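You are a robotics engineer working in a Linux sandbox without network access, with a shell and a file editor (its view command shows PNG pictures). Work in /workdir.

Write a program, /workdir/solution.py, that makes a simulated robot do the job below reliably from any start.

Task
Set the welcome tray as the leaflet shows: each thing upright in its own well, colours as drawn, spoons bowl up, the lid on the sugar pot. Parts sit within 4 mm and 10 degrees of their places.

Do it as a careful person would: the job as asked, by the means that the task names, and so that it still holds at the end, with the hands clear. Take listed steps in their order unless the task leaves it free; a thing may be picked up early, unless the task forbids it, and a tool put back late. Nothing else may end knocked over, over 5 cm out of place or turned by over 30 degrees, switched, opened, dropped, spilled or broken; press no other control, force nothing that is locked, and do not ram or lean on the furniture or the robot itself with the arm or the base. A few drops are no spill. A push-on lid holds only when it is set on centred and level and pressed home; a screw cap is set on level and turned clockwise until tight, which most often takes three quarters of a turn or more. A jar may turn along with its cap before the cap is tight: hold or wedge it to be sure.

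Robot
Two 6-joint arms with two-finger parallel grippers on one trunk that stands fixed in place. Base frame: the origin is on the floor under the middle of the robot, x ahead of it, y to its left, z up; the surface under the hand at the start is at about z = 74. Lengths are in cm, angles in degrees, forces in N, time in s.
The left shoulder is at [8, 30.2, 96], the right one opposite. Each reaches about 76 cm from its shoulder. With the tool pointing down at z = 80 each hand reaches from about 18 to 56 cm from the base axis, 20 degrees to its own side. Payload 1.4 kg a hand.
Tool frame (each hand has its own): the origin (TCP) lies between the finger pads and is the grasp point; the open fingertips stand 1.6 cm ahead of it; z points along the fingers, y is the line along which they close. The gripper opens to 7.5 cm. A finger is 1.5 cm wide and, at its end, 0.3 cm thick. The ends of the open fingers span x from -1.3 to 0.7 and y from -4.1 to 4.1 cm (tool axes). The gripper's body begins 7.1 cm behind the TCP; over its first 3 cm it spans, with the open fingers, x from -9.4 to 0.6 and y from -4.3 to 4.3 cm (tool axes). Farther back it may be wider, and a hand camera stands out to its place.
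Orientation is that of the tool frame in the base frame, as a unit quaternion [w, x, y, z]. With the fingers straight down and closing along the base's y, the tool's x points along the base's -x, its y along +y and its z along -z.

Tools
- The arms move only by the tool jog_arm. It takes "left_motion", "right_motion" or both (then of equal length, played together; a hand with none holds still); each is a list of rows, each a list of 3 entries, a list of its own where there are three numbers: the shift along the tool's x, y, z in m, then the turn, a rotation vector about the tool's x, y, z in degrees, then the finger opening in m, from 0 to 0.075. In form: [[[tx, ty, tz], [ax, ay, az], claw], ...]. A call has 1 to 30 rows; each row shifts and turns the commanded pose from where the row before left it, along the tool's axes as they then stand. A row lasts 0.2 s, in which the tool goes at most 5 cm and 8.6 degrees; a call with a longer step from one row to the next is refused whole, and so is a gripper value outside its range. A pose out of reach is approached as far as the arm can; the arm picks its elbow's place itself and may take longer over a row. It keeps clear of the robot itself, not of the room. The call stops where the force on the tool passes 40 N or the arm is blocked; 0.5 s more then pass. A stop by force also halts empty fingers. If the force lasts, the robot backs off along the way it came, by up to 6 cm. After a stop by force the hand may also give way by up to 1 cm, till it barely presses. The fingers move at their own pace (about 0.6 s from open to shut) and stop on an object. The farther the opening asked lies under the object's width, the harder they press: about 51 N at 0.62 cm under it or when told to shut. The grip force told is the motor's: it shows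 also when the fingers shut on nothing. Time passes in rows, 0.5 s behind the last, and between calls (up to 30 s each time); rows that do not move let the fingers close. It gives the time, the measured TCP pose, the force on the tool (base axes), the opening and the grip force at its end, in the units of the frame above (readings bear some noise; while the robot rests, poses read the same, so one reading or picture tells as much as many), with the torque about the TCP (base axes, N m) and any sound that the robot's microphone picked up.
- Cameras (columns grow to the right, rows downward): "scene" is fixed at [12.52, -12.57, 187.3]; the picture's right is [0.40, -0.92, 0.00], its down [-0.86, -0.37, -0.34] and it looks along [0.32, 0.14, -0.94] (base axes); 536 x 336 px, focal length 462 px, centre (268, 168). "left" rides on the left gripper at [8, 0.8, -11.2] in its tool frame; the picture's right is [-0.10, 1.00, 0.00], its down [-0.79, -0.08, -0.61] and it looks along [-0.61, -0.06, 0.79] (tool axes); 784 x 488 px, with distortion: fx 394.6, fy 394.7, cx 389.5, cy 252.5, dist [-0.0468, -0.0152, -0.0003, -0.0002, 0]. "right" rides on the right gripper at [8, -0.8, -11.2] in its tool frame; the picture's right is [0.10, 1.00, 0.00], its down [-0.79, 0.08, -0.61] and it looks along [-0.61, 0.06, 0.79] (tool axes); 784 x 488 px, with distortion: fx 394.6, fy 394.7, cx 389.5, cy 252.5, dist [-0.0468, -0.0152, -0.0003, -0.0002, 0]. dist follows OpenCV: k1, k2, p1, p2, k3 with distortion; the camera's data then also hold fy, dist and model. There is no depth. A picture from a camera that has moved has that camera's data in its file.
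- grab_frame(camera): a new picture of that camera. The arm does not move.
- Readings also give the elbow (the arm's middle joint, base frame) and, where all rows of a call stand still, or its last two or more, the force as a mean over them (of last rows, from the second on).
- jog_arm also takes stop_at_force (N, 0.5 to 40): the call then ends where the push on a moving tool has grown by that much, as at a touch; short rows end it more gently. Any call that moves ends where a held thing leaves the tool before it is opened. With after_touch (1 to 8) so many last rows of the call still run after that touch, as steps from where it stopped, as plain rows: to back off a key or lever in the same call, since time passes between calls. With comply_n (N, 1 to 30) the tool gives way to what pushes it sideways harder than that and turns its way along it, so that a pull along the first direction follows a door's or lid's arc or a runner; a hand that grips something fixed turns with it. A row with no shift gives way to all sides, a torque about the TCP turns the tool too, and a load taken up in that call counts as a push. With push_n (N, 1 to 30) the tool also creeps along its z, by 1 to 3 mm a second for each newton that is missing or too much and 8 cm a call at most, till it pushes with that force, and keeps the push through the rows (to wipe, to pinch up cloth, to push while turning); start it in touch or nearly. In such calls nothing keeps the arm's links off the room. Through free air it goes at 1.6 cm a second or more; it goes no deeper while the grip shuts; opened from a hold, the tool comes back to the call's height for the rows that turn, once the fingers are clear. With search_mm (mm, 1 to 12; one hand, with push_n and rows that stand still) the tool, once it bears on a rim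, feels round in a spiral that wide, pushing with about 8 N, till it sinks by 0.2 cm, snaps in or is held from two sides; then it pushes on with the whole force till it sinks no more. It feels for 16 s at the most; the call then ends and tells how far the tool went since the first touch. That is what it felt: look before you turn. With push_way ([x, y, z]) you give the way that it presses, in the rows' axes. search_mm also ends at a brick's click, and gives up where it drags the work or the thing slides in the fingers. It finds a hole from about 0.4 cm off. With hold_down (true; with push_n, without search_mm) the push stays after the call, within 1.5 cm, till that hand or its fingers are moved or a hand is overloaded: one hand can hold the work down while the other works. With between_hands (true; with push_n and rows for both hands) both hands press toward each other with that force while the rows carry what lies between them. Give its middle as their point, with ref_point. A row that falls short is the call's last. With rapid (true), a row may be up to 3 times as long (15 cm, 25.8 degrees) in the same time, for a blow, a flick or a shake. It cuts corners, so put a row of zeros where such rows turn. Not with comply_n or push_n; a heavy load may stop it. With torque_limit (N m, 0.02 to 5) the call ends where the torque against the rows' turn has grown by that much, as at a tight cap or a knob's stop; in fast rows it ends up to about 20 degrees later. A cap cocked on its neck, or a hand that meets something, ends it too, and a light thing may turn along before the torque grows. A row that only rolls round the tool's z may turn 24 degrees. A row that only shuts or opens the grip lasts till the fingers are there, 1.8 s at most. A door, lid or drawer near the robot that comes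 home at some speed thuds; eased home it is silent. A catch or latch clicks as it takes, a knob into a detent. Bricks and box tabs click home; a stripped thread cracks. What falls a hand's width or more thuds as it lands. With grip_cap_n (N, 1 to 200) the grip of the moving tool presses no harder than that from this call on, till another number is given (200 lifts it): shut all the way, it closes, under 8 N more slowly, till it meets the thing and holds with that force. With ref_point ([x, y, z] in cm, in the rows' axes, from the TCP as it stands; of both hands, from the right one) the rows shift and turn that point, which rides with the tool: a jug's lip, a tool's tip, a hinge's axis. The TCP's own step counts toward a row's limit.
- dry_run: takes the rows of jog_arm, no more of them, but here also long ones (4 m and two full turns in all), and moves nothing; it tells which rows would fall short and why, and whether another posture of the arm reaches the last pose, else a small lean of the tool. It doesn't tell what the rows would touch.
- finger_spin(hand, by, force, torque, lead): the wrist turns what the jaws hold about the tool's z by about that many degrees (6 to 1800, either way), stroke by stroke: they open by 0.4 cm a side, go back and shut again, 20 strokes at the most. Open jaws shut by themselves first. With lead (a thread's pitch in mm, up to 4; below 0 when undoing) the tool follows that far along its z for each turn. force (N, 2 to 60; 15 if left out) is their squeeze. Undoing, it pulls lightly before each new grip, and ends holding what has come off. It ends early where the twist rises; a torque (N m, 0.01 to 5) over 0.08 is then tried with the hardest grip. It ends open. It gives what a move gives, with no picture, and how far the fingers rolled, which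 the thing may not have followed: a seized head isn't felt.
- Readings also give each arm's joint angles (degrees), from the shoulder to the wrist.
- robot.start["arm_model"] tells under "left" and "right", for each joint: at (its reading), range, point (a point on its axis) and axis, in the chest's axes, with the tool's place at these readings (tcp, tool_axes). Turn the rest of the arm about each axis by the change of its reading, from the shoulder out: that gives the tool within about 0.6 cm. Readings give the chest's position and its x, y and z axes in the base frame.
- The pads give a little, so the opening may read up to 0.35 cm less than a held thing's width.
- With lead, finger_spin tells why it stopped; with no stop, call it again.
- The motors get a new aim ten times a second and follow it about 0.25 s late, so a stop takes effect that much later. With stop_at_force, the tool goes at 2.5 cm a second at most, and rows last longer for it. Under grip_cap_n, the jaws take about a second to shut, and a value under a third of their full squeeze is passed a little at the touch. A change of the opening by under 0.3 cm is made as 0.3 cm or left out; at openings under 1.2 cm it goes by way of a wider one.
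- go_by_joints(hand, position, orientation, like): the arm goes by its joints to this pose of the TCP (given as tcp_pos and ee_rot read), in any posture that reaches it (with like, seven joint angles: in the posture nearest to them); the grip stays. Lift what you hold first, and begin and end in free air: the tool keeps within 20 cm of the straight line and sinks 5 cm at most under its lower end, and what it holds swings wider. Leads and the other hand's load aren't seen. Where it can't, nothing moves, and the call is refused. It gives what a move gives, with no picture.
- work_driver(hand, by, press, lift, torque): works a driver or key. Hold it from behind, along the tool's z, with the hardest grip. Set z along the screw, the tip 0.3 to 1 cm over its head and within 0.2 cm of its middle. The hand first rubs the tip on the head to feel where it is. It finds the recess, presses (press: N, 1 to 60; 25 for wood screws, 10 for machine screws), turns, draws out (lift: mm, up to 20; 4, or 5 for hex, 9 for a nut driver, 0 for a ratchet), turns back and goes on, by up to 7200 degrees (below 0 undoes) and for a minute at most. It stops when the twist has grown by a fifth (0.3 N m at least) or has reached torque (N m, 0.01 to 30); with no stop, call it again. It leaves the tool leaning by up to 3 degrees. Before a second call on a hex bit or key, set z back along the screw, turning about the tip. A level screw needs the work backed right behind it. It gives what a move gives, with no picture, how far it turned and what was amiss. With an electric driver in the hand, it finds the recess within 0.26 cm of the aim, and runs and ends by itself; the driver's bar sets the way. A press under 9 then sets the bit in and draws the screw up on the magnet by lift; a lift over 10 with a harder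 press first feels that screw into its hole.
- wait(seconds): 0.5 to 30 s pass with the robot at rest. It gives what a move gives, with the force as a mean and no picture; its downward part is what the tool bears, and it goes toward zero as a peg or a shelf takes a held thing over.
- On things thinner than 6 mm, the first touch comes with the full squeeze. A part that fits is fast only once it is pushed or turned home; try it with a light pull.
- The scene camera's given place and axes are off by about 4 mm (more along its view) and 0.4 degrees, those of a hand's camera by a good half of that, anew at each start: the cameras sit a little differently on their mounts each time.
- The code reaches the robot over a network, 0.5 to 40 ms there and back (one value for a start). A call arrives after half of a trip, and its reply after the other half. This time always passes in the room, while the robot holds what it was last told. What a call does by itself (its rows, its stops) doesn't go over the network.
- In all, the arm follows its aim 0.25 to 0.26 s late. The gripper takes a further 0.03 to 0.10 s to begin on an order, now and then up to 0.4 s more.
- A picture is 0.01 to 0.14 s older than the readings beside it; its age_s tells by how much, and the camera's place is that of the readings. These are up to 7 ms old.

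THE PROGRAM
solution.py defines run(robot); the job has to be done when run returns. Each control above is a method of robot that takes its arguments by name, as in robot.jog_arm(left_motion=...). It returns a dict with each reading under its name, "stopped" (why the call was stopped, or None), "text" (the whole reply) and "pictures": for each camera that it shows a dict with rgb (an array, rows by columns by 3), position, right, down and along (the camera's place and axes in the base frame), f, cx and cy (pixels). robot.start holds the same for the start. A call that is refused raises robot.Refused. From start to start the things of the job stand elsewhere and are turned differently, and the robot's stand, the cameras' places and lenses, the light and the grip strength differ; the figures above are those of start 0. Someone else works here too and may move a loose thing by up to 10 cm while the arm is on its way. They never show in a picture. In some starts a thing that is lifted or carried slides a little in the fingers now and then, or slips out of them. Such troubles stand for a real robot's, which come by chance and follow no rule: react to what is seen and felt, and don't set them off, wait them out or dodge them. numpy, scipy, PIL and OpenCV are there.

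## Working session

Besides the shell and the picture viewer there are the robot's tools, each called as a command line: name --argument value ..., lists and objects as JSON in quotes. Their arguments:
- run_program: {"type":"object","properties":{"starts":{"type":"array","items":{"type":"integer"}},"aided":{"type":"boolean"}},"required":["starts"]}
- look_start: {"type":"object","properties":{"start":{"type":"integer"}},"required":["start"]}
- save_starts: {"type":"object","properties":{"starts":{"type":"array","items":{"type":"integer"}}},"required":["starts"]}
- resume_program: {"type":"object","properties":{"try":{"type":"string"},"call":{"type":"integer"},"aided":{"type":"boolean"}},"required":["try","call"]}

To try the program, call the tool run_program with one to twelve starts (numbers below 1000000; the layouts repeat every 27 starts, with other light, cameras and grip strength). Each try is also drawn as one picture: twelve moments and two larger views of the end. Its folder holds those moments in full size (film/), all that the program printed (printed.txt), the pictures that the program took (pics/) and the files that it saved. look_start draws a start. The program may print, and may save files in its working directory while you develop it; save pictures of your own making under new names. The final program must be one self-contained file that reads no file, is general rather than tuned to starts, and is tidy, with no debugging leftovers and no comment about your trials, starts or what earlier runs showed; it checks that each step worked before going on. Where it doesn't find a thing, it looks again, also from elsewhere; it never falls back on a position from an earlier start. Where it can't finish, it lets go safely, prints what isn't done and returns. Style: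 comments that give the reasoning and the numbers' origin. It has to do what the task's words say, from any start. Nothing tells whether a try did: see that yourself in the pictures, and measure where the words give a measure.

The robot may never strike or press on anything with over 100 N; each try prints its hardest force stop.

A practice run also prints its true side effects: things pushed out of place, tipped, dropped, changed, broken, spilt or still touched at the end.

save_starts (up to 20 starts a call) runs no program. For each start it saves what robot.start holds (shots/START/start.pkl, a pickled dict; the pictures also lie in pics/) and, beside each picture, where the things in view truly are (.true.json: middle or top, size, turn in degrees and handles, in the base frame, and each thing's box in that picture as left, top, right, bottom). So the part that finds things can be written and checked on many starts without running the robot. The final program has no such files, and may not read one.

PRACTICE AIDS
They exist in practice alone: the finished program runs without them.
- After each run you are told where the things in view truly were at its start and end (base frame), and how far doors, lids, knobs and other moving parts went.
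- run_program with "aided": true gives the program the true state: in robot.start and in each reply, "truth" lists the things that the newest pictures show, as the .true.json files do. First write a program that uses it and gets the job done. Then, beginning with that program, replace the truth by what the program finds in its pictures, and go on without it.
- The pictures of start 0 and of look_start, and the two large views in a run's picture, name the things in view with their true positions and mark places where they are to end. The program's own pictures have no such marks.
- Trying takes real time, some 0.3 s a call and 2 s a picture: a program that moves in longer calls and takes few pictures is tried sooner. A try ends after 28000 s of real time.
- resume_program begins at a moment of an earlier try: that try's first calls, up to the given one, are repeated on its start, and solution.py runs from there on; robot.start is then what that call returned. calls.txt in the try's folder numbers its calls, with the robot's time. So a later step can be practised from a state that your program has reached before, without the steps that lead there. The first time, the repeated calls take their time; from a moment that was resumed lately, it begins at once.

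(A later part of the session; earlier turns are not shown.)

View /tmp/a.png

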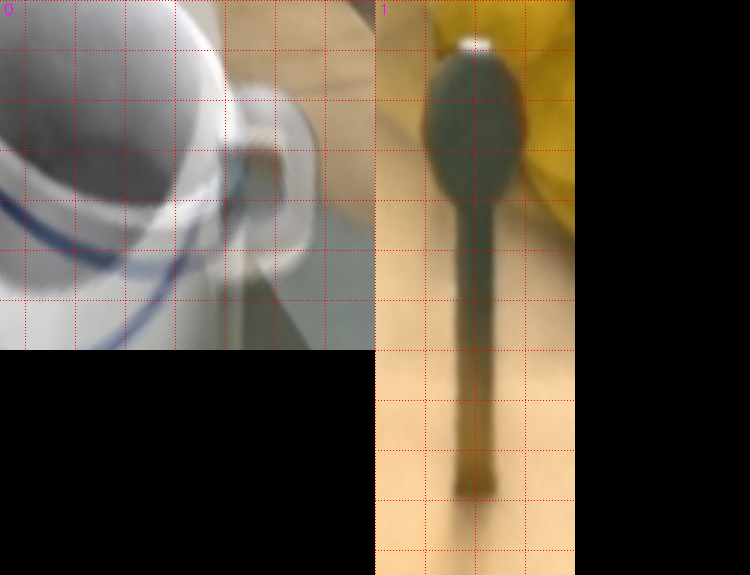

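```bash
cd /workdir; ls -la src dev; wc -l src/*
```

```text
dev:
total 441192
drwxr-xr-x 3 agent agent      4096 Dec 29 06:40 .
drwxr-xr-x 9 agent agent      4096 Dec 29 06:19 ..
drwxr-xr-x 2 agent agent      4096 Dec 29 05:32 __pycache__
-rw-r--r-- 1 agent agent      2527 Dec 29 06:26 b2.py
-rw-r--r-- 1 agent agent 451560426 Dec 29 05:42 ba.pkl
-rw-r--r-- 1 agent agent      7143 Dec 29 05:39 ba.py
-rw-r--r-- 1 agent agent       255 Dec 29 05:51 build.py
-rw-r--r-- 1 agent agent      1911 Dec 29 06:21 c1.py
-rw-r--r-- 1 agent agent      1199 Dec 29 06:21 c2.py
-rw-r--r-- 1 agent agent       629 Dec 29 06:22 c3.py
-rw-r--r-- 1 agent agent       667 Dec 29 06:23 c4.py
-rw-r--r-- 1 agent agent      1154 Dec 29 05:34 cam0.py
-rw-r--r-- 1 agent agent      1280 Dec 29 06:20 crops.py
-rw-r--r-- 1 agent agent      2141 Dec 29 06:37 d1.py
-rw-r--r-- 1 agent agent       288 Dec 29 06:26 e1.py
-rw-r--r-- 1 agent agent      1015 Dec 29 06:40 e2.py
-rw-r--r-- 1 agent agent       521 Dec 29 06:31 f1.py
-rw-r--r-- 1 agent agent      2021 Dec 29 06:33 f2.py
-rw-r--r-- 1 agent agent       747 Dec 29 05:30 kin0.py
-rw-r--r-- 1 agent agent      1606 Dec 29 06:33 l1.py
-rw-r--r-- 1 agent agent      1011 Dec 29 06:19 mk.py
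-rw-r--r-- 1 agent agent       729 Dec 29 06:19 ortho.py
-rw-r--r-- 1 agent agent     64892 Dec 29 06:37 prog.py
-rw-r--r-- 1 agent agent      1159 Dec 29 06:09 r_survey.py
-rw-r--r-- 1 agent agent       857 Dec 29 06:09 rec.py
-rw-r--r-- 1 agent agent      1398 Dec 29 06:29 rp.py
-rw-r--r-- 1 agent agent      2052 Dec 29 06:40 s1.py
-rw-r--r-- 1 agent agent       844 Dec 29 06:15 sv.py
-rw-r--r-- 1 agent agent       870 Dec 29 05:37 t1.py
-rw-r--r-- 1 agent agent       494 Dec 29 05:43 t2.py
-rw-r--r-- 1 agent agent      2330 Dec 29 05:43 t3.py
-rw-r--r-- 1 agent agent      1025 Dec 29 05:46 t4.py
-rw-r--r-- 1 agent agent       437 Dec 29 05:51 t5.py
-rw-r--r-- 1 agent agent       612 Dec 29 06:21 tr.py
-rw-r--r-- 1 agent agent      1141 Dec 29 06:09 vz.py
-rw-r--r-- 1 agent agent      4450 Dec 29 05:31 xk.py

src:
total 88
drwxr-xr-x 2 agent agent  4096 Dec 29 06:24 .
drwxr-xr-x 9 agent agent  4096 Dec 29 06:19 ..
-rw-r--r-- 1 agent agent  7893 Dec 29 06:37 10_geometry.py
-rw-r--r-- 1 agent agent  7233 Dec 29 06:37 20_world.py
-rw-r--r-- 1 agent agent  4126 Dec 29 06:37 22_colours.py
-rw-r--r-- 1 agent agent  5575 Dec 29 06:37 25_kinds.py
-rw-r--r-- 1 agent agent 12524 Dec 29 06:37 30_camera.py
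-rw-r--r-- 1 agent agent 14022 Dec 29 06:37 40_things.py
-rw-r--r-- 1 agent agent  9823 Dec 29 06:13 50_arm.py
-rw-r--r-- 1 agent agent  3696 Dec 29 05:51 60_survey_tmp.py
  194 src/10_geometry.py
  129 src/20_world.py
   77 src/22_colours.py
   90 src/25_kinds.py
  244 src/30_camera.py
  278 src/40_things.py
  195 src/50_arm.py
   73 src/60_survey_tmp.py
 1280 total
```

```bash
cd /workdir; cat src/10_geometry.py src/20_world.py
```

```text
"""Sets the welcome tray as its leaflet shows.

The tray is the measuring standard: its wells have a known layout, so every picture that shows
some of it tells where the hand's camera truly is.  These sightings calibrate each arm while it
works.  Things are found by colour and measured by fitting their outlines.  A planner chooses a
grip that suits both the place where a thing stands and its well; where there is none (the thing
lies on its side, or only the other arm reaches the well) it sets the thing down on the mat first.

Lengths are in cm and angles in degrees.  Poses are 4 x 4 matrices in the tray's frame: origin
under the tray's middle, axes and heights as in the base frame.  A small displacement is six
numbers: a shift, then a rotation vector about the pose's own origin, both along the tray's axes.
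"""
import copy
import itertools

import cv2
import numpy as np
from scipy.spatial import ConvexHull
from scipy.spatial.transform import Rotation

X, Y, Z = np.eye(3)


class Trouble(Exception):
    """A step did not work; the caller looks again and tries anew."""


# ---------------------------------------------------------------------------------- geometry

def turn(axis, angle):
    """Pose (or array of poses) that turns about a unit axis."""
    a = np.radians(np.asarray(angle, float))[..., None, None]
    k = np.zeros((4, 4))
    k[:3, :3] = skew(axis)
    return np.eye(4) + np.sin(a) * k + (1 - np.cos(a)) * (k @ k)


def shift(x=0.0, y=0.0, z=0.0):
    """Pose (or array of poses) that only shifts."""
    p = np.stack(np.broadcast_arrays(x, y, z), -1)
    m = np.tile(np.eye(4), p.shape[:-1] + (1, 1))
    m[..., :3, 3] = p
    return m


def skew(v):
    return np.array([[0, -v[2], v[1]], [v[2], 0, -v[0]], [-v[1], v[0], 0.0]])


def inv(m):
    return np.linalg.inv(m)


def apply(m, points):
    return points @ np.swapaxes(m[..., :3, :3], -1, -2) + (m[..., None, :3, 3] if m.ndim > 2 else m[:3, 3])


def unit(v):
    return v / (np.linalg.norm(v, axis=-1, keepdims=True) + 1e-12)


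def angle_between(a, b):
    return np.degrees(np.arccos(np.clip((unit(a) * unit(b)).sum(-1), -1, 1)))


def nudge(m, step):
    """The pose after a small displacement."""
    out = np.eye(4)
    out[:3, :3] = cv2.Rodrigues(np.radians(step[3:]))[0] @ m[:3, :3]
    out[:3, 3] = m[:3, 3] + step[:3]
    return out


def between(a, b):
    """The displacement that leads from pose a to pose b."""
    spin = Rotation.from_matrix(b[:3, :3] @ a[:3, :3].T).as_rotvec(degrees=True)
    return np.r_[b[:3, 3] - a[:3, 3], spin]


def lever(arm):
    """Maps a displacement about one point to the same displacement about a point `arm` from it."""
    m = np.eye(6)
    m[:3, 3:] = -skew(arm) * np.radians(1)
    return m


def spread(cm, degrees):
    """Covariance of a displacement; each argument is one number or one per axis."""
    return np.diag(np.r_[np.broadcast_to(cm, 3), np.broadcast_to(degrees, 3)] ** 2.0)


def grid(*axes):
    """All combinations of the given values, one row each."""
    return np.stack([a.ravel() for a in np.meshgrid(*axes, indexing="ij")], -1).astype(float)


class Solid:
    """A convex body, given by its corners."""

    def __init__(self, corners, colour=None):
        self.corners = np.asarray(corners, float)
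        self.hull = ConvexHull(self.corners)
        self.planes = np.unique(self.hull.equations.round(5), axis=0)
        self.colour = colour

    def depth(self, points):
        """How far points lie inside; outside, it is no less than minus their distance."""
        return -(points @ self.planes[:, :3].T + self.planes[:, 3]).max(-1)

    def hides(self, pose, eye, points, grow=0.0):
        """Which points lie behind this body, seen from the eye."""
        back = inv(pose)
        eye, rays = apply(back, eye), (points - eye) @ back[:3, :3].T
        slope = rays @ self.planes[:, :3].T
        room = grow - self.planes[:, :3] @ eye - self.planes[:, 3]
        with np.errstate(divide="ignore", invalid="ignore"):
            reach = room / slope
        enter = np.where(slope < 0, reach, 0).max(1)
        leave = np.where(slope >= 0, reach, 1).min(1)
        return (enter < leave) & (enter < 1)


def block(x, y, z, colour=None):
    return Solid(grid(x, y, z), colour)


def lathe(profile, colour=None):
    """A round body from (radius, height) pairs; 32 sides stay within 0.15 mm of a circle."""
    a = np.linspace(0, 2 * np.pi, 32, endpoint=False)
    return Solid(np.vstack([np.c_[r * np.cos(a), r * np.sin(a), np.full(32, z)] for r, z in profile]), colour)


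# -------------------------------------------------------------------------------- kinematics
# Link lengths and ranges are those of robot.start["arm_model"].  The joints are counted here
# the same way for both arms: swing (to the left), shoulder, elbow, wrist pitch, wrist side
# swing (to the left) and roll; with all of them at zero the tool points straight ahead.

SIDE = {"left": 1, "right": -1}
UPPER_ARM, FOREARM, ELBOW_OFFSET, WRIST, HAND, CRANK = 26.4, 24.5, 6.0, 7.4, 16.63, 4.4
REACH = UPPER_ARM + np.hypot(FOREARM, ELBOW_OFFSET)
# The elbow is kept 12 degrees from straight (which is at -76): there the arm cannot be steered.
JOINT_LOW = np.array([-125.0, -85, -64, -88, -85, -118])
JOINT_HIGH = np.array([125.0, 116, 84, 88, 85, 118])
TOOL_AT_ZERO = shift(HAND, 0, -CRANK) @ turn(Y, 90)


def forward(q):
    """Frames of the six joints and the tool, in the frame of the arm's foot."""
    q = np.moveaxis(np.asarray(q, float), -1, 0)
    frames = [turn(Z, q[0])]
    for offset, axis, angle in (((2, 0, 0), Y, q[1]), ((0, 0, UPPER_ARM), Y, q[2]),
                                ((FOREARM, 0, ELBOW_OFFSET), Y, q[3]), ((WRIST, 0, 0), Z, q[4]),
                                ((0, 0, 0), X, q[5])):
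        frames.append(frames[-1] @ shift(*offset) @ turn(axis, angle))
    return frames + [frames[-1] @ TOOL_AT_ZERO]


def bend_arm(out, up):
    """Shoulder and elbow angles that bring the wrist so far out and up; NaN beyond reach."""
    lower = REACH - UPPER_ARM
    with np.errstate(invalid="ignore"):
        bend = np.arccos((out ** 2 + up ** 2 - UPPER_ARM ** 2 - lower ** 2) / (2 * UPPER_ARM * lower))
    shoulder = np.arctan2(out, up) - np.arctan2(lower * np.sin(bend), UPPER_ARM + lower * np.cos(bend))
    return np.degrees(shoulder), np.degrees(bend + np.arctan2(ELBOW_OFFSET, FOREARM)) - 90


def inverse(tool):
    """Joint angles for tool poses in the frame of the arm's foot; NaN beyond reach."""
    x, z = tool[..., :3, 0], tool[..., :3, 2]
    w = tool[..., :3, 3] - HAND * z - CRANK * x
    swing = np.arctan2(w[..., 1], w[..., 0])
    out = np.stack([np.cos(swing), np.sin(swing), 0 * swing], -1)
    pitch = np.arctan2(-z[..., 2], (z * out).sum(-1))
    side = np.arcsin(np.clip((z * np.cross(Z, out)).sum(-1), -1, 1))
    shoulder, elbow = bend_arm((w * out).sum(-1) - 2 - WRIST * np.cos(pitch), w[..., 2] + WRIST * np.sin(pitch))
    unrolled = -np.sin(pitch)[..., None] * out - np.cos(pitch)[..., None] * Z
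    roll = np.arctan2((x * np.cross(z, unrolled)).sum(-1), (x * unrolled).sum(-1))
    swing, pitch, side, roll = np.degrees([swing, pitch, side, roll])
    return np.stack([swing, shoulder, elbow, pitch - shoulder - elbow, side, roll], -1)


def to_column(q):
    """Joint angles as swing, wrist out, wrist up, tool pitch, side swing, roll: good for paths."""
    q = np.moveaxis(np.asarray(q, float), -1, 0)
    a, b = np.radians(q[1]), np.radians(q[1] + q[2])
    out = UPPER_ARM * np.sin(a) + FOREARM * np.cos(b) + ELBOW_OFFSET * np.sin(b)
    up = UPPER_ARM * np.cos(a) - FOREARM * np.sin(b) + ELBOW_OFFSET * np.cos(b)
    return np.stack([q[0], out, up, q[1] + q[2] + q[3], q[4], q[5]], -1)


def from_column(c):
    c = np.moveaxis(np.asarray(c, float), -1, 0)
    shoulder, elbow = bend_arm(c[1], c[2])
    return np.stack([c[0], shoulder, elbow, c[3] - shoulder - elbow, c[4], c[5]], -1)


# ------------------------------------------------------------------------- the fixed furniture
# All of it is measured from pictures, in the tray's frame.

TABLE_Z, MAT_Z, TRAY_Z, RACK_Z = 74.0, 75.2, 77.4, 77.2
TRAY = ((-11.3, 11.3), (-18.0, 18.0))
MAT = ((-21.1, 11.0), (-42.9, 42.9))
RACK = ((7.4, 11.0), (-42.0, -20.5))
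TABLE = ((-25.5, 14.0), (-57.0, 57.0))               # the part of it where things may lie
FURNITURE = [block(*TRAY, (MAT_Z, TRAY_Z)), block(*MAT, (TABLE_Z, MAT_Z)), block(*RACK, (MAT_Z, RACK_Z))]
CLOTHS = ((14.0, 40.0), (-60.0, -2.0), 79.5)         # the duster and the shirts behind the mat
LEAFLET = np.array([0.866, 0.0, -0.5, 25.3])         # it leans back by 30 degrees and stands behind this plane
LEAFLET_SPAN = (-3.0, 48.0)
PLATFORM = ((-9.0, 15.6), (-42.0, 42.0), 85.2)       # the arms' common foot plate, in the base frame

# The wells: x, y, then the radius, or half the length along x and along y.
WELLS = {
    "blue tea": (6.05, 14.2, 1.2, 2.4), "green tea": (6.05, 8.4, 1.2, 2.4), "yellow tea": (6.05, 2.6, 1.2, 2.4),
    "shortbread 1": (6.05, -3.6, 0.9, 1.6), "shortbread 2": (6.05, -8.0, 0.9, 1.6), "milk": (6.05, -14.2, 2.2),
    "card": (10.25, 2.0, 0.16, 4.6),
    "red jam": (-0.75, 14.2, 2.1), "orange jam": (-0.75, 8.0, 2.1), "purple jam": (-0.75, 1.8, 2.1),
    "pot": (-0.15, -5.4, 2.7), "spoon 1": (-0.55, -11.4, 0.2, 0.48), "spoon 2": (-0.55, -15.4, 0.2, 0.48),
    "gold capsule 1": (-7.55, 15.2, 1.63), "teal capsule 1": (-7.55, 10.2, 1.63),
    "gold capsule 2": (-7.55, 5.2, 1.63), "teal capsule 2": (-7.55, 0.2, 1.63),
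    "cup 1": (-7.35, -5.8, 2.92), "cup 2": (-7.35, -14.0, 2.92),
}


def landmark_edges():
    """Points on the wells' rims and the furniture's outlines.

    A row holds the point, the outward direction, how the colour changes going inward, and when
    the point is on the outline: 0 always, 1 if its side faces the camera, -1 if it faces away.
    """
    # A change of hue alone is not mistaken for the edge of a shadow.
    darker, redder = unit(np.array([[-1.0, -1, -1], [1, -0.2, -0.8]]))
    rows = []

    def sides(xs, ys, heights, changes, pitch):
        corners = np.array([(xs[0], ys[0]), (xs[0], ys[1]), (xs[1], ys[1]), (xs[1], ys[0]), (xs[0], ys[0])])
        for a, b, outward, change in zip(corners, corners[1:], (-X, Y, X, -Y), changes):
            count = int(np.ceil(np.linalg.norm(b - a) / pitch))
            for t, (z, when) in itertools.product((np.arange(count) + 0.5) / count, heights):
                if change is not None:
                    rows.append(np.r_[a + (b - a) * t, z, outward, change, when])

    for x, y, *size in WELLS.values():
        if len(size) == 1:
            for a in np.linspace(0, 2 * np.pi, 28, endpoint=False):
                outward = np.array([np.cos(a), np.sin(a), 0])
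                rows.append(np.r_[(x, y, TRAY_Z) + size[0] * outward, outward, darker, 0])
        else:
            sides((x - size[0], x + size[0]), (y - size[1], y + size[1]), [(TRAY_Z, 0)], [darker] * 4, 0.6)
    sides(*TRAY, [(TRAY_Z, -1), (MAT_Z + 0.15, 1)], [redder, redder, darker, redder], 0.8)      # its shadow hides the foot
    sides(*MAT, [(MAT_Z, -1), (TABLE_Z, 1)], [-redder] * 4, 1.0)
    sides(*RACK, [(RACK_Z, -1), (MAT_Z + 0.15, 1)], [redder, redder, None, None], 1.0)
    return np.array(rows)


LANDMARKS = landmark_edges()


# ------------------------------------------------------------------------------------ the hand
# A finger as the cameras show it: at each z of the tool, the x of its back edge and its
# thickness.  Its front edge is straight.

FINGER = np.array([(1.6, -0.4, 0.3), (0.0, -1.75, 0.5), (-1.45, -2.7, 0.7), (-3.2, -3.8, 1.45), (-4.4, -6.3, 2.1),
                   (-5.0, -9.6, 2.4), (-6.5, -9.6, 2.7)])
FINGER_FRONT = 0.7
FULLY_OPEN = 7.5
# Its silhouette in its own hand's camera: x, distance from the pad's face, z.
FINGER_OUTLINE = np.array([(-3.76, 0, -3.2), (-1.72, 0, 0.02), (-0.46, 0, 1.4), (0.6, 0, 1.42), (0.6, 0.28, 1.42),
                           (0.75, 0.66, -1.45), (0.75, 1.56, -3.6)])


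def finger_pieces(width):
    """The corners of convex pieces that make up both fingers."""
    return [np.array([(x, side * (width / 2 + y), z) for z, back, thick in FINGER[k:k + 2]
                      for x in (back, FINGER_FRONT) for y in (0, thick)])
            for side in (1, -1) for k in range(len(FINGER) - 1)]


def hand_balls(width):
    """Balls (x, y, z, radius) that cover the hand: points on the fingers, larger ones behind."""
    balls = []
    for z in (1.6, 0.8, 0.0, -0.7, -1.45, -2.3, -3.2, -4.4, -5.0):
        back, thick = (np.interp(-z, -FINGER[:, 0], FINGER[:, k]) for k in (1, 2))
        for x in np.linspace(back, FINGER_FRONT, int(np.ceil((FINGER_FRONT - back) / 1.7)) + 1):
            balls += [(x, side * (width / 2 + y), z, 0) for side in (1, -1) for y in (0, thick)]
    balls += [(x, y, -7.5, 1.2) for x in (-8.6, -6, -3, -0.4) for y in (-3.6, -1.2, 1.2, 3.6)]     # slide rail
    balls += [(-8.3, 0, -9.6, 1.9)] + [(-CRANK, 0, z, 3.0) for z in (-11, -14, -17)]              # motors
    balls += [(x, 0, -12, 0.9) for x in (0, 1.5, 3, 4.5, 6)]                                       # camera rod
    balls += [(8.3, y, -12, 1.8) for y in (-0.8, 0.8)]                                             # camera
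    return np.array(balls, float)


class Obstacles:
    """The room as upright prisms with rounded corners, so that straight up is always free."""

    def __init__(self, prisms):
        """A prism is x, y, heading, half length, half width, rounding radius, top."""
        self.prisms = np.array(prisms, float).reshape(-1, 7)

    def distance(self, points):
        """From each point to the nearest prism or the leaflet, up to 5 cm; negative inside."""
        flat = points.reshape(-1, 3).astype(np.float32)
        near = np.maximum(-(flat @ LEAFLET[:3] + LEAFLET[3]),
                          np.maximum(LEAFLET_SPAN[0] - flat[:, 1], flat[:, 1] - LEAFLET_SPAN[1]))
        near = np.minimum(near, flat[:, 2] - TABLE_Z)
        for x, y, heading, a, b, radius, top in self.prisms.tolist():
            size = np.hypot(a, b) + radius + 5
            i = np.nonzero((flat[:, 2] < top + 5) & (abs(flat[:, 0] - x) < size) & (abs(flat[:, 1] - y) < size))[0]
            dx, dy, dz = (flat[i] - np.float32([x, y, top])).T
            c, s = np.cos(np.radians(heading)), np.sin(np.radians(heading))
            u, v = abs(c * dx + s * dy) - a, abs(c * dy - s * dx) - b
            side = np.hypot(np.maximum(u, 0), np.maximum(v, 0)) + np.minimum(np.maximum(u, v), 0) - radius
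            gap = np.hypot(np.maximum(side, 0), np.maximum(dz, 0)) + np.minimum(np.maximum(side, dz), 0)
            near[i] = np.minimum(near[i], gap)
        return np.minimum(near, 5).reshape(points.shape[:-1])

    def clearance(self, poses, balls):
        """The least room (up to 2 cm or more) around balls that ride on each of the poses."""
        return (self.distance(apply(poses, balls[:, :3])) - balls[:, 3]).min(-1)


def prism(xs, ys, top, frame=np.eye(4)):
    x, y, _ = apply(frame, np.array([np.mean(xs), np.mean(ys), 0]))
    return (x, y, np.degrees(np.arctan2(frame[1, 0], frame[0, 0])), np.ptp(xs) / 2, np.ptp(ys) / 2, 0, top)
```

```bash
cd /workdir; cat src/22_colours.py src/25_kinds.py src/30_camera.py
```

```text
# ------------------------------------------------------------------------------------- colours
# Each colour from deep shade to glare, measured in pictures balanced so that the mat is MAT_RGB.

MAT_RGB = np.array([72.0, 94, 96])
PALETTE = {
    "blue": "031636 09244f 28457b 4061a9 5977bd",
    "green": "0b3107 204d18 43854d 559761 74c67a",
    "yellow": "5d4902 7e5e05 c9a523 e2b646 fed253",
    "red": "550705 7a1b17 b53632 cf4a48 ec8b8c",
    "orange": "9d560d c27628 f38e30 f29745 ffbd72",
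    "purple": "3e1c51 733a95 7d43a0 8c4fb2 9f73bc",
    "gold": "393204 6d570e 97741d cc9d31 f7d06c",
    "teal": "003030 004848 026666 088c91 29e2f1",
    "white": "2d2d2a 4d4f4c 6d706d 999a9a e0e0dc",
    "sky": "0f3b53 3e7bb1 54a1e5 74b5f5 a4d2ff",
    "celadon": "1f372a 40604a 608468 84a88c b0d6b6",
    "steel": "2e3224 393c2d 494430 735f3a b19c75",
    "red jam": "300202 470607 5f140c 801a16 a03c34 b0a8a0",
    "orange jam": "422002 6a3405 8f4a0a b0600f d08030 b0a8a0",
    "purple jam": "0e040a 1c0614 2b0f28 40183a 60305a b0a8a8",
    "paper": "4a4434 6c644c 948a6c bcb090 e8e0c0",
    "mat": "162725 344849 475d5f 546b6d 708d8f",
    "table": "836f4a a9966d c6ac80 e8c491 ffe6ae",
    "tray": "291402 674526 88603e 9b7150 c09878",
    "dark": "08080a 141416 202024 303036 50505a",
}
COLOURS = list(PALETTE)
GROUNDS = ["mat", "table", "tray", None]        # what lies behind a pixel; None stands for anything
LEVELS = (72, 56, 14)                           # steps of the three colour features in the lookup table
FEATURE_LOW, FEATURE_HIGH = np.array([-2.8, -1.1, 2.0]), np.array([2.8, 1.6, 5.9])


def features(rgb):
    """Red against blue, green against both, and brightness; in logarithms, so that gains add."""
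    r, g, b = np.moveaxis(np.log(np.asarray(rgb, np.float32) + 8), -1, 0)
    return np.stack([r - b, g - (r + b) / 2, (r + g + b) / 3], -1)


def squash(f):
    """Maps features to 0..1, with finer steps near grey, where the pale colours crowd."""
    def warp(v):
        return np.concatenate([np.arcsinh(v[..., :2] * np.float32([3, 6])), v[..., 2:]], -1)
    return (warp(f) - warp(FEATURE_LOW)) / (warp(FEATURE_HIGH) - warp(FEATURE_LOW))


def evidence_table():
    """For each colour, ground and cell of features: from -1, surely not this colour, to +1, surely so."""
    steps = np.linspace(FEATURE_LOW, FEATURE_HIGH, 2000)
    cells = grid(*[np.interp((np.arange(n) + 0.5) / n, squash(steps)[:, k], steps[:, k]) for k, n in enumerate(LEVELS)])
    chroma = cells[:, :2] * (1, 2)
    likely = np.zeros((len(COLOURS), len(cells)))
    for row, text in zip(likely, PALETTE.values()):
        anchors = features([list(bytes.fromhex(code)) for code in text.split()])
        for t in np.linspace(0, len(anchors) - 1, 13):
            a, b, light = (np.interp(t, np.arange(len(anchors)), column) for column in anchors.T)
            # Saturation varies more than hue, and dark pixels are grainy.
            strength, heading = np.hypot(a, 2 * b), np.arctan2(2 * b, a)
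            grain = 0.035 + 2 / np.exp(light)
            sigmas = np.array([grain + 0.16 * strength, grain + 0.06 * strength])
            off = (chroma - (a, 2 * b)) @ turn(Z, np.degrees(heading))[:2, :2] / sigmas
            row += (1 + ((off ** 2).sum(1) + ((cells[:, 2] - light) / 0.25) ** 2) / 8) ** -5.5 / sigmas.prod() / 13
    table = np.zeros((len(COLOURS), len(GROUNDS) + 1, len(cells)), np.float32)
    pale = likely[[COLOURS.index(c) for c in ("white", "paper", "table", "dark")]].mean(0)
    for k, own in enumerate(likely):
        # Other things may stand in front of either; those of a like colour don't count against it.
        others = np.median(likely, 0) + 0.3 * likely.mean(0) + 0.003
        for j, ground in enumerate(GROUNDS):
            behind = pale + 0.4 * own if ground is None else likely[COLOURS.index(ground)]
            table[k, j] = np.clip(np.log((own + 0.3 * others) / (behind + others)) / 2.5, -1, 1)
    return table.reshape(len(COLOURS), -1)


EVIDENCE = evidence_table()
CELLS = int(np.prod(LEVELS))
BLANK = len(GROUNDS) * CELLS                    # the code of pixels that tell nothing


# --------------------------------------------------------------------------- the sorts of things

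class Kind:
    """The shape and colours of one sort of thing.  Its origin is under its middle, x is its front."""

    def __init__(self, solids, marks=(), rests=(), symmetry=0, rims=()):
        """`marks` are (colour, test of points) pairs, `rests` the ways to lie beside standing upright.

        `symmetry` is how often it looks the same in a full turn about its z; 0 stands for round.
        `rims` are the radii of circles that show on its top.
        """
        self.solids, self.rests, self.symmetry = solids, [np.eye(4), *rests], symmetry
        self.hull = Solid(np.vstack([s.corners for s in solids]))
        self.height = self.hull.corners[:, 2].max()
        self.middle = np.array([0, 0, self.height / 2])
        self.size = np.linalg.norm(self.hull.corners - self.middle, axis=1).max()
        self.outlined = solids + [lathe([(r, self.height + 0.03), (r, self.height + 0.04)], solids[0].colour) for r in rims]

        # Points on the surface, from a sequence that spreads any number of the first ones evenly.
        faces = np.vstack([s.corners[s.hull.simplices] for s in solids])
        owner = np.concatenate([np.full(len(s.hull.simplices), k) for k, s in enumerate(solids)])
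        normals = np.vstack([s.hull.equations[:, :3] for s in solids])
        order = np.lexsort((np.arctan2(normals[:, 1], normals[:, 0]).round(2), normals[:, 2].round(1), owner))
        faces, owner, normals = faces[order], owner[order], normals[order]
        sides = faces[:, 1:] - faces[:, :1]
        area = np.cumsum(np.linalg.norm(np.cross(sides[:, 0], sides[:, 1]), axis=1)) / 2
        draws = (0.5 + np.arange(SKIN)[:, None] * np.array([0.618034, 0.414214, 0.732051])) % 1
        k, uv = np.searchsorted(area, draws[:, 0] * area[-1]), draws[:, 1:]
        uv = np.where(uv.sum(1, keepdims=True) > 1, 1 - uv, uv)
        self.points = faces[k, 0] + (uv[..., None] * sides[k]).sum(1)
        self.areas = normals[k] * area[-1] / SKIN
        self.colours = np.array([COLOURS.index(s.colour) for s in solids])[owner[k]]
        for colour, test in marks:
            self.colours[test(*self.points.T)] = COLOURS.index(colour)
        self.bare = np.ones((len(SIGHTS), SKIN), bool)        # from which sides no other solid hides a point
        for (j, solid), (row, sight) in itertools.product(enumerate(solids * (len(solids) > 1)), zip(self.bare, SIGHTS)):
            row[owner[k] != j] &= ~solid.hides(np.eye(4), 100 * sight, self.points[owner[k] != j], 0.01)
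        corners = self.hull.corners[self.hull.hull.vertices]
        self.bumpers = np.vstack([corners[::1 if len(corners) < 30 else 2], self.points[:120]])


SKIN = 1200
SIGHTS = np.array([turn(Z, 137.5 * k)[:3, :3] @ (np.sqrt(1 - z * z), 0, z) for k, z in enumerate(np.linspace(-1, 1, 200))])
ON_FACE, ON_SIDE, ON_HEAD = turn(Y, 90), turn(X, 90), turn(X, 180)


def carton(depth, width, height, colour, dot_z, dot_radius):
    """The white dot on both faces tells the top from the bottom."""
    dot = ("white", lambda x, y, z: np.hypot(y, z - dot_z) < dot_radius)
    return Kind([block((-depth / 2, depth / 2), (-width / 2, width / 2), (0, height), colour)], [dot],
                [ON_FACE, ON_SIDE, ON_HEAD], 2)


def jar(colour):
    return Kind([lathe([(1.8, 0), (1.97, 0.2), (1.97, 3.3), (1.8, 3.5)], colour + " jam"),
                 lathe([(2.0, 3.5), (2.0, 4.3), (1.9, 4.4)], colour)], rests=[ON_FACE, ON_HEAD])


def capsule(colour):
    return Kind([lathe([(1.25, 0), (1.42, 0.17), (1.55, 2.8)], colour), lathe([(1.8, 2.8), (1.8, 3.0)], colour)],
                rests=[turn(Y, 84), ON_HEAD])


def oval(half_x, half_y, low, high, colour):
    a, b = np.radians(grid(np.arange(0, 360, 30), np.arange(-90, 91, 22.5))).T
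    return Solid(np.c_[half_x * np.cos(b) * np.cos(a), half_y * np.cos(b) * np.sin(a),
                       (low + high + (high - low) * np.sin(b)) / 2], colour)


KINDS = {
    **{colour + " tea": carton(2.2, 4.6, 6.4, colour, 4.95, 0.85) for colour in ("blue", "green", "yellow")},
    "shortbread": carton(1.6, 3.0, 7.6, "red", 6.35, 0.58),
    "milk": Kind([lathe([(1.9, 0), (2.1, 0.25), (2.1, 5.9), (1.8, 6.9), (1.3, 7.6)], "white"),
                  lathe([(1.5, 7.9), (1.5, 9.1), (1.4, 9.2)], "sky")], rests=[ON_FACE]),
    "card": Kind([block((-0.05, 0.05), (-4.5, 4.5), (0, 10.5), "paper")], rests=[ON_FACE], symmetry=2),
    **{colour + " jam": jar(colour) for colour in ("red", "orange", "purple")},
    "pot": Kind([lathe([(2.4, 0), (2.6, 0.2), (2.6, 3.9), (2.5, 4.0)], "celadon")],
                [("white", lambda x, y, z: (z > 3.9) & (np.hypot(x, y) < 1.7))], [ON_FACE], rims=(2.2,)),
    "lid": Kind([lathe([(2.05, 0), (2.05, 0.7)], "celadon"), lathe([(2.6, 0.7), (2.6, 1.0), (0.7, 1.45)], "celadon"),
                 lathe([(0.65, 1.45), (0.65, 2.55), (0.5, 2.7)], "celadon")], rests=[turn(Y, 140)]),
    "spoon": Kind([block((-0.1, 0.1), (-0.4, 0.4), (0, 7.6), "steel"), oval(0.25, 1.1, 7.3, 10.7, "steel")],
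                  rests=[ON_FACE], symmetry=2),
    **{colour + " capsule": capsule(colour) for colour in ("gold", "teal")},
    "cup": Kind([lathe([(2.6, 0), (2.8, 0.25), (2.85, 5.7), (2.75, 5.8)], "white"),
                 block((2.85, 4.6), (-0.28, 0.28), (4.25, 4.8), "white"), block((4.4, 4.95), (-0.28, 0.28), (1.9, 4.5), "white"),
                 block((2.85, 4.6), (-0.28, 0.28), (1.6, 2.15), "white")],
                rests=[turn(X, 90) @ turn(Z, a) for a in (-35, 90, 215)] + [ON_HEAD], symmetry=1, rims=(2.55,)),
}


# ----------------------------------------------------------------------------------- pictures

def camera_pose(picture):
    m = np.eye(4)
    m[:3] = np.c_[picture["right"], picture["down"], picture["along"], picture["position"]]
    return m


class Lens:
    def __init__(self, picture):
        self.focal = np.array([picture["f"], picture.get("fy", picture["f"])])
        self.centre = np.array([picture["cx"], picture["cy"]])
        self.dist = picture.get("dist", np.zeros(5))
        self.shape = picture["rgb"].shape[:2]

    def rays(self, stride):
        """The direction, in the camera's frame, of every so-many-th pixel."""
        v, u = np.mgrid[stride // 2:self.shape[0]:stride, stride // 2:self.shape[1]:stride]
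        pixels = np.stack([u, v], -1)
        rays = np.dstack([(pixels - self.centre) / self.focal, np.ones(u.shape)])
        for _ in range(5):
            rays[..., :2] += (pixels - self.project(rays)) / self.focal
        return rays

    def project(self, points):
        """Pixels of points in the camera's frame; those beside or behind it land off the picture."""
        depth = np.maximum(points[..., 2], 0.01)
        x, y = points[..., 0] / depth, points[..., 1] / depth
        k1, k2, p1, p2 = self.dist[:4]
        r2 = np.minimum(x * x + y * y, 2.5)
        gain = 1 + k1 * r2 + k2 * r2 * r2
        bent = np.stack([x * gain + 2 * p1 * x * y + p2 * (r2 + 2 * x * x),
                         y * gain + p1 * (r2 + 2 * y * y) + 2 * p2 * x * y], -1)
        return np.clip(bent * self.focal + self.centre, -5000, 5000)

    def free_mask(self, mount=None, width=None, margin=4):
        """Pixels clear of the picture's border, of the hand's body and, given their opening, of the fingers."""
        free = np.zeros(self.shape, np.uint8)
        free[1:-1, 1:-1] = 1
        if mount is not None:
            back = inv(mount)
            for corners in finger_pieces(width) if width is not None else ():
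                cv2.fillConvexPoly(free, cv2.convexHull(self.project(apply(back, corners)).astype(np.int32)), 0)
            free[int(self.project(apply(back, np.array([FINGER_FRONT, 0, -5.0])))[1]):] = 0
        return cv2.erode(free, np.ones((2 * margin + 1,) * 2, np.uint8)) > 0


def lookup(image, pixels):
    """The image's values at the nearest pixels; its border stands for all that lies outside."""
    u = np.clip(np.rint(pixels[..., 0]), 0, image.shape[1] - 1).astype(int)
    v = np.clip(np.rint(pixels[..., 1]), 0, image.shape[0] - 1).astype(int)
    return image[v, u]


def sample(image, pixels):
    """The image's values, interpolated, on a two-dimensional array of pixel positions."""
    return cv2.remap(image, pixels.astype(np.float32), None, cv2.INTER_LINEAR, borderMode=cv2.BORDER_REPLICATE)


class View:
    """A picture with the pose of its camera."""

    def __init__(self, picture, pose, mount=None, width=None):
        self.lens = Lens(picture)
        self.rgb = picture["rgb"]
        self.free = self.lens.free_mask(mount, width)
        self.pose = pose
        self.codes = None

    @property
    def eye(self):
        return self.pose[:3, 3]

    def project(self, points):
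        return self.lens.project((points - self.eye) @ self.pose[:3, :3])

    def sees(self, points, blockers=()):
        """Which points are in the picture and behind none of the (solid, pose, margin) blockers."""
        seen = lookup(self.free, self.project(points))
        for solid, pose, grow in blockers:
            if seen.any():
                seen[seen] = ~solid.hides(pose, self.eye, points[seen], grow)
        return seen

    def classify(self, mat_rgb):
        """Codes each pixel by its colour and the ground behind it.

        The colours are balanced on the mat; `mat_rgb` is how that looked in the camera's last
        picture, and how it looks now is given back.
        """
        rays = self.lens.rays(4) @ self.pose[:3, :3].T
        ground = np.full(rays.shape[:2], 3, np.uint8)
        for label, area, z in ((1, TABLE, TABLE_Z), (0, MAT, MAT_Z), (1, RACK, RACK_Z), (2, TRAY, MAT_Z), (2, TRAY, TRAY_Z)):
            ground[inside(self.eye + rays * (self.eye[2] - z) / np.maximum(-rays[..., 2:], 0.01), area)] = label
        seen = self.rgb[2::4, 2::4][(ground == 0) & self.free[2::4, 2::4]]
        if mat_rgb is not None:
            seen = seen[abs(features(seen) - features(mat_rgb)).max(1) < 0.5]
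        if len(seen) > 600 or mat_rgb is None:
            mat_rgb = np.median(seen, 0) if len(seen) else MAT_RGB
        # A bright mat may be its sheen as well as the exposure, so brightness is only half evened out.
        balance = ((features(MAT_RGB) - features(mat_rgb)) * (1, 1, 0.5)).astype(np.float32)
        steps = squash(features(cv2.GaussianBlur(self.rgb, (3, 3), 0)) + balance) * LEVELS
        cell = np.ravel_multi_index(tuple(np.moveaxis(steps.astype(int), -1, 0)), LEVELS, mode="clip")
        ground = cv2.resize(ground, self.rgb.shape[1::-1], interpolation=cv2.INTER_NEAREST).astype(np.int32)
        self.codes = (ground * CELLS + cell).astype(np.int32)
        return mat_rgb

    def without(self, blockers):
        """A copy in which the pixels that show the hand or these (solid, pose, margin) blockers tell nothing."""
        masked = copy.copy(self)
        masked.codes = np.where(self.free, self.codes, np.int32(BLANK))
        for solid, pose, grow in blockers:
            corners = (apply(pose, solid.corners) - self.eye) @ self.pose[:3, :3]
            if corners[:, 2].min() > 1:
                hull = cv2.convexHull(self.lens.project(corners).astype(np.int32))
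                cv2.fillConvexPoly(masked.codes, hull, BLANK)
                cv2.polylines(masked.codes, [hull], True, BLANK, 1 + int(max(grow, 0) * 2 * self.lens.focal[0] / corners[:, 2].mean()))
        return masked

    def evidence(self, colours, pixels):
        return EVIDENCE[colours, lookup(self.codes, pixels)]

    def edges(self, points, along, outward, span, strength):
        """Looks for an edge within `span` pixels across each point of an outline.

        strength(change, spots) rates the relative change of colour, going inward, at each spot.
        Gives each edge's pixel, its direction across, and a weight that is 0 where there is none.
        """
        pixels = self.project(points)
        tangent = unit(self.project(points + 0.01 * along) - pixels)
        across = np.c_[-tangent[:, 1], tangent[:, 0]]
        across *= np.sign(((self.project(points + 0.01 * outward) - pixels) * across).sum(1))[:, None]
        pitch = 0.5 if span < 8 else 1.0
        steps = np.arange(-span - 2 * pitch, span + 2.1 * pitch, pitch)
        spots = pixels[:, None] + steps[:, None] * across[:, None]
        colour = sum(sample(self.rgb, spots + k * tangent[:, None]).astype(np.float32) for k in (-1.5, 0, 1.5)) / 3
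        # 10 grey levels keep the grain of dark parts from counting as a large relative change.
        change = (colour[:, :-2] - colour[:, 2:]) / (2 * pitch) / (colour.mean(1, keepdims=True) + 10)
        rating, steps = strength(change, spots[:, 1:-1], across), steps[1:-1]
        rating = rating * lookup(self.free, spots[:, 1:-1])
        peak = (rating[:, 1:-1] >= rating[:, :-2]) & (rating[:, 1:-1] >= rating[:, 2:])
        k = np.argmax(rating[:, 1:-1] * peak * np.exp(-0.5 * (steps[1:-1] / span) ** 2), 1) + 1
        rows = np.arange(len(k))
        before, best, after = rating[rows, k - 1], rating[rows, k], rating[rows, k + 1]
        offset = steps[k] + pitch * np.clip(0.5 * (before - after) / np.minimum(before - 2 * best + after, -1e-6), -1, 1)
        weight = np.clip((best - 0.025) / 0.08, 0, 1) * peak[rows, k - 1]
        return pixels + offset[:, None] * across, across, weight

    def linearise(self, points, centre, found, across):
        """How far the points project from the edges found, and how that changes if they move together."""
        pixels = self.project(points)
        slope = np.stack([((self.project(points + 0.001 * axis) - pixels) * across).sum(1) for axis in (X, Y, Z)], 1) * 1000
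        return ((pixels - found) * across).sum(1), np.c_[slope, np.cross(points - centre, slope) * np.radians(1)]


def robust(miss, weight, span):
    """Weights (1 / pixel squared) that fade for edges far off.

    Neighbouring points err together, so each counts as a third of a measurement.
    """
    sigma = max(span / 3.5, 0.6)
    return weight / (1 + (miss / sigma) ** 2) ** 2 / sigma ** 2 / 3


def narrowing(span):
    """Search widths, in pixels, from a first one down to the finest."""
    spans = [span]
    while spans[-1] > 3:
        spans.append(spans[-1] * 0.72)
    return spans + [2.5]


def align(view, guess, doubt, blockers, tries=1):
    """Sets the view's pose so that the furniture's edges fit its picture.

    `guess` and its covariance `doubt` are what was known before.  With several tries the fit also
    starts from poses scattered accordingly.  Gives the information matrix of the picture alone and
    how many edge points fit, as a count and as a share of those in sight.
    """
    view.pose = guess
    points, outward, change, when = np.split(LANDMARKS, [3, 6, 9], axis=1)
    facing = np.sign(((view.eye - points) * outward).sum(1))
    keep = (when[:, 0] == 0) | (when[:, 0] == facing)
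    for solid, pose, grow in blockers:
        keep[keep] = ~solid.hides(pose, view.eye, points[keep], grow)
    points, outward, change = points[keep], outward[keep], change[keep]
    firm = inv(doubt)
    wobble = np.sqrt(np.trace(doubt[:3, :3])) / 25 + np.radians(np.sqrt(np.trace(doubt[3:, 3:])))
    first_span = np.clip(1.5 * view.lens.focal[0] * wobble, 5, 20)
    scatter = np.random.default_rng(0).multivariate_normal(np.zeros(6), doubt, tries)
    scatter[0] = 0
    best = (0, 0.0, guess, np.zeros((6, 6)))
    for step in scatter:
        view.pose = nudge(guess, step)
        for span in narrowing(first_span):
            i = view.sees(points)
            if i.sum() < 12:
                break
            found, across, weight = view.edges(points[i], np.cross(Z, outward[i]), outward[i], span,
                                               lambda c, *_: (c * change[i, None]).sum(-1))
            miss, slope = view.linearise(points[i], view.eye, found, across)
            w = robust(miss, weight, span)
            information = slope.T * w @ slope
            pull = slope.T * w @ miss - firm @ between(guess, view.pose)
            view.pose = nudge(view.pose, np.linalg.solve(information + firm, pull))
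        else:
            fits = (abs(miss) < 1) & (weight > 0.1)
            if fits.sum() > best[0]:
                best = (fits.sum(), fits.mean(), view.pose, information)
    view.pose = best[2]
    return best[3], best[0], best[1]


def find_tray(picture):
    """The base frame's pose in the tray's frame, from the scene camera; None if the tray is hidden."""
    view = View(picture, camera_pose(picture))
    # Seen from above at one pixel a centimetre, the mat is bluish, the tray and the table reddish.
    xs, ys = np.arange(-5.0, 100), np.arange(-100.0, 100)
    pixels = view.project(grid(xs, ys, [MAT_Z + 1])).reshape(len(xs), len(ys), 2)
    colour = sample(view.rgb, pixels).astype(np.float32)
    redness = np.clip((colour[..., 0] - colour[..., 2]) / (colour[..., 0] + colour[..., 2] + 30), -0.15, 0.15)
    plan = grid(np.arange(-25.0, 16), np.arange(-48.0, 49))
    pattern = np.where(inside(plan, MAT) & ~inside(plan, TRAY) & ~inside(plan, RACK), -1, 1).reshape(41, 97)
    match = cv2.matchTemplate(redness * lookup(view.free, pixels), (pattern - pattern.mean()).astype(np.float32), cv2.TM_CCORR)
    i, j = np.unravel_index(match.argmax(), match.shape)
    base = shift(-25 - xs[i], -48 - ys[j])
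    guess = base @ camera_pose(picture)
    # The camera is off by 0.4 cm and 0.4 degrees; the tray's place and heading are still rough.
    carry = lever(guess[:3, 3] - (0, 0, TRAY_Z))
    rough = carry @ spread((1.5, 1.5, 0.01), (0.01, 0.01, 2)) @ carry.T
    doubt = rough + spread(0.4, 0.4)
    _, count, _ = align(view, guess, doubt, [(solid, np.eye(4), -0.1) for solid in FURNITURE], tries=30)
    if count < 150:
        return None
    step = inv(carry) @ rough @ inv(doubt) @ between(guess, view.pose)
    return shift(step[0], step[1]) @ turn(Z, step[5]) @ base


def inside(points, area, margin=0.0):
    (x0, x1), (y0, y1) = area[:2]
    x, y = points[..., 0], points[..., 1]
    return (x > x0 - margin) & (x < x1 + margin) & (y > y0 - margin) & (y < y1 + margin)
```

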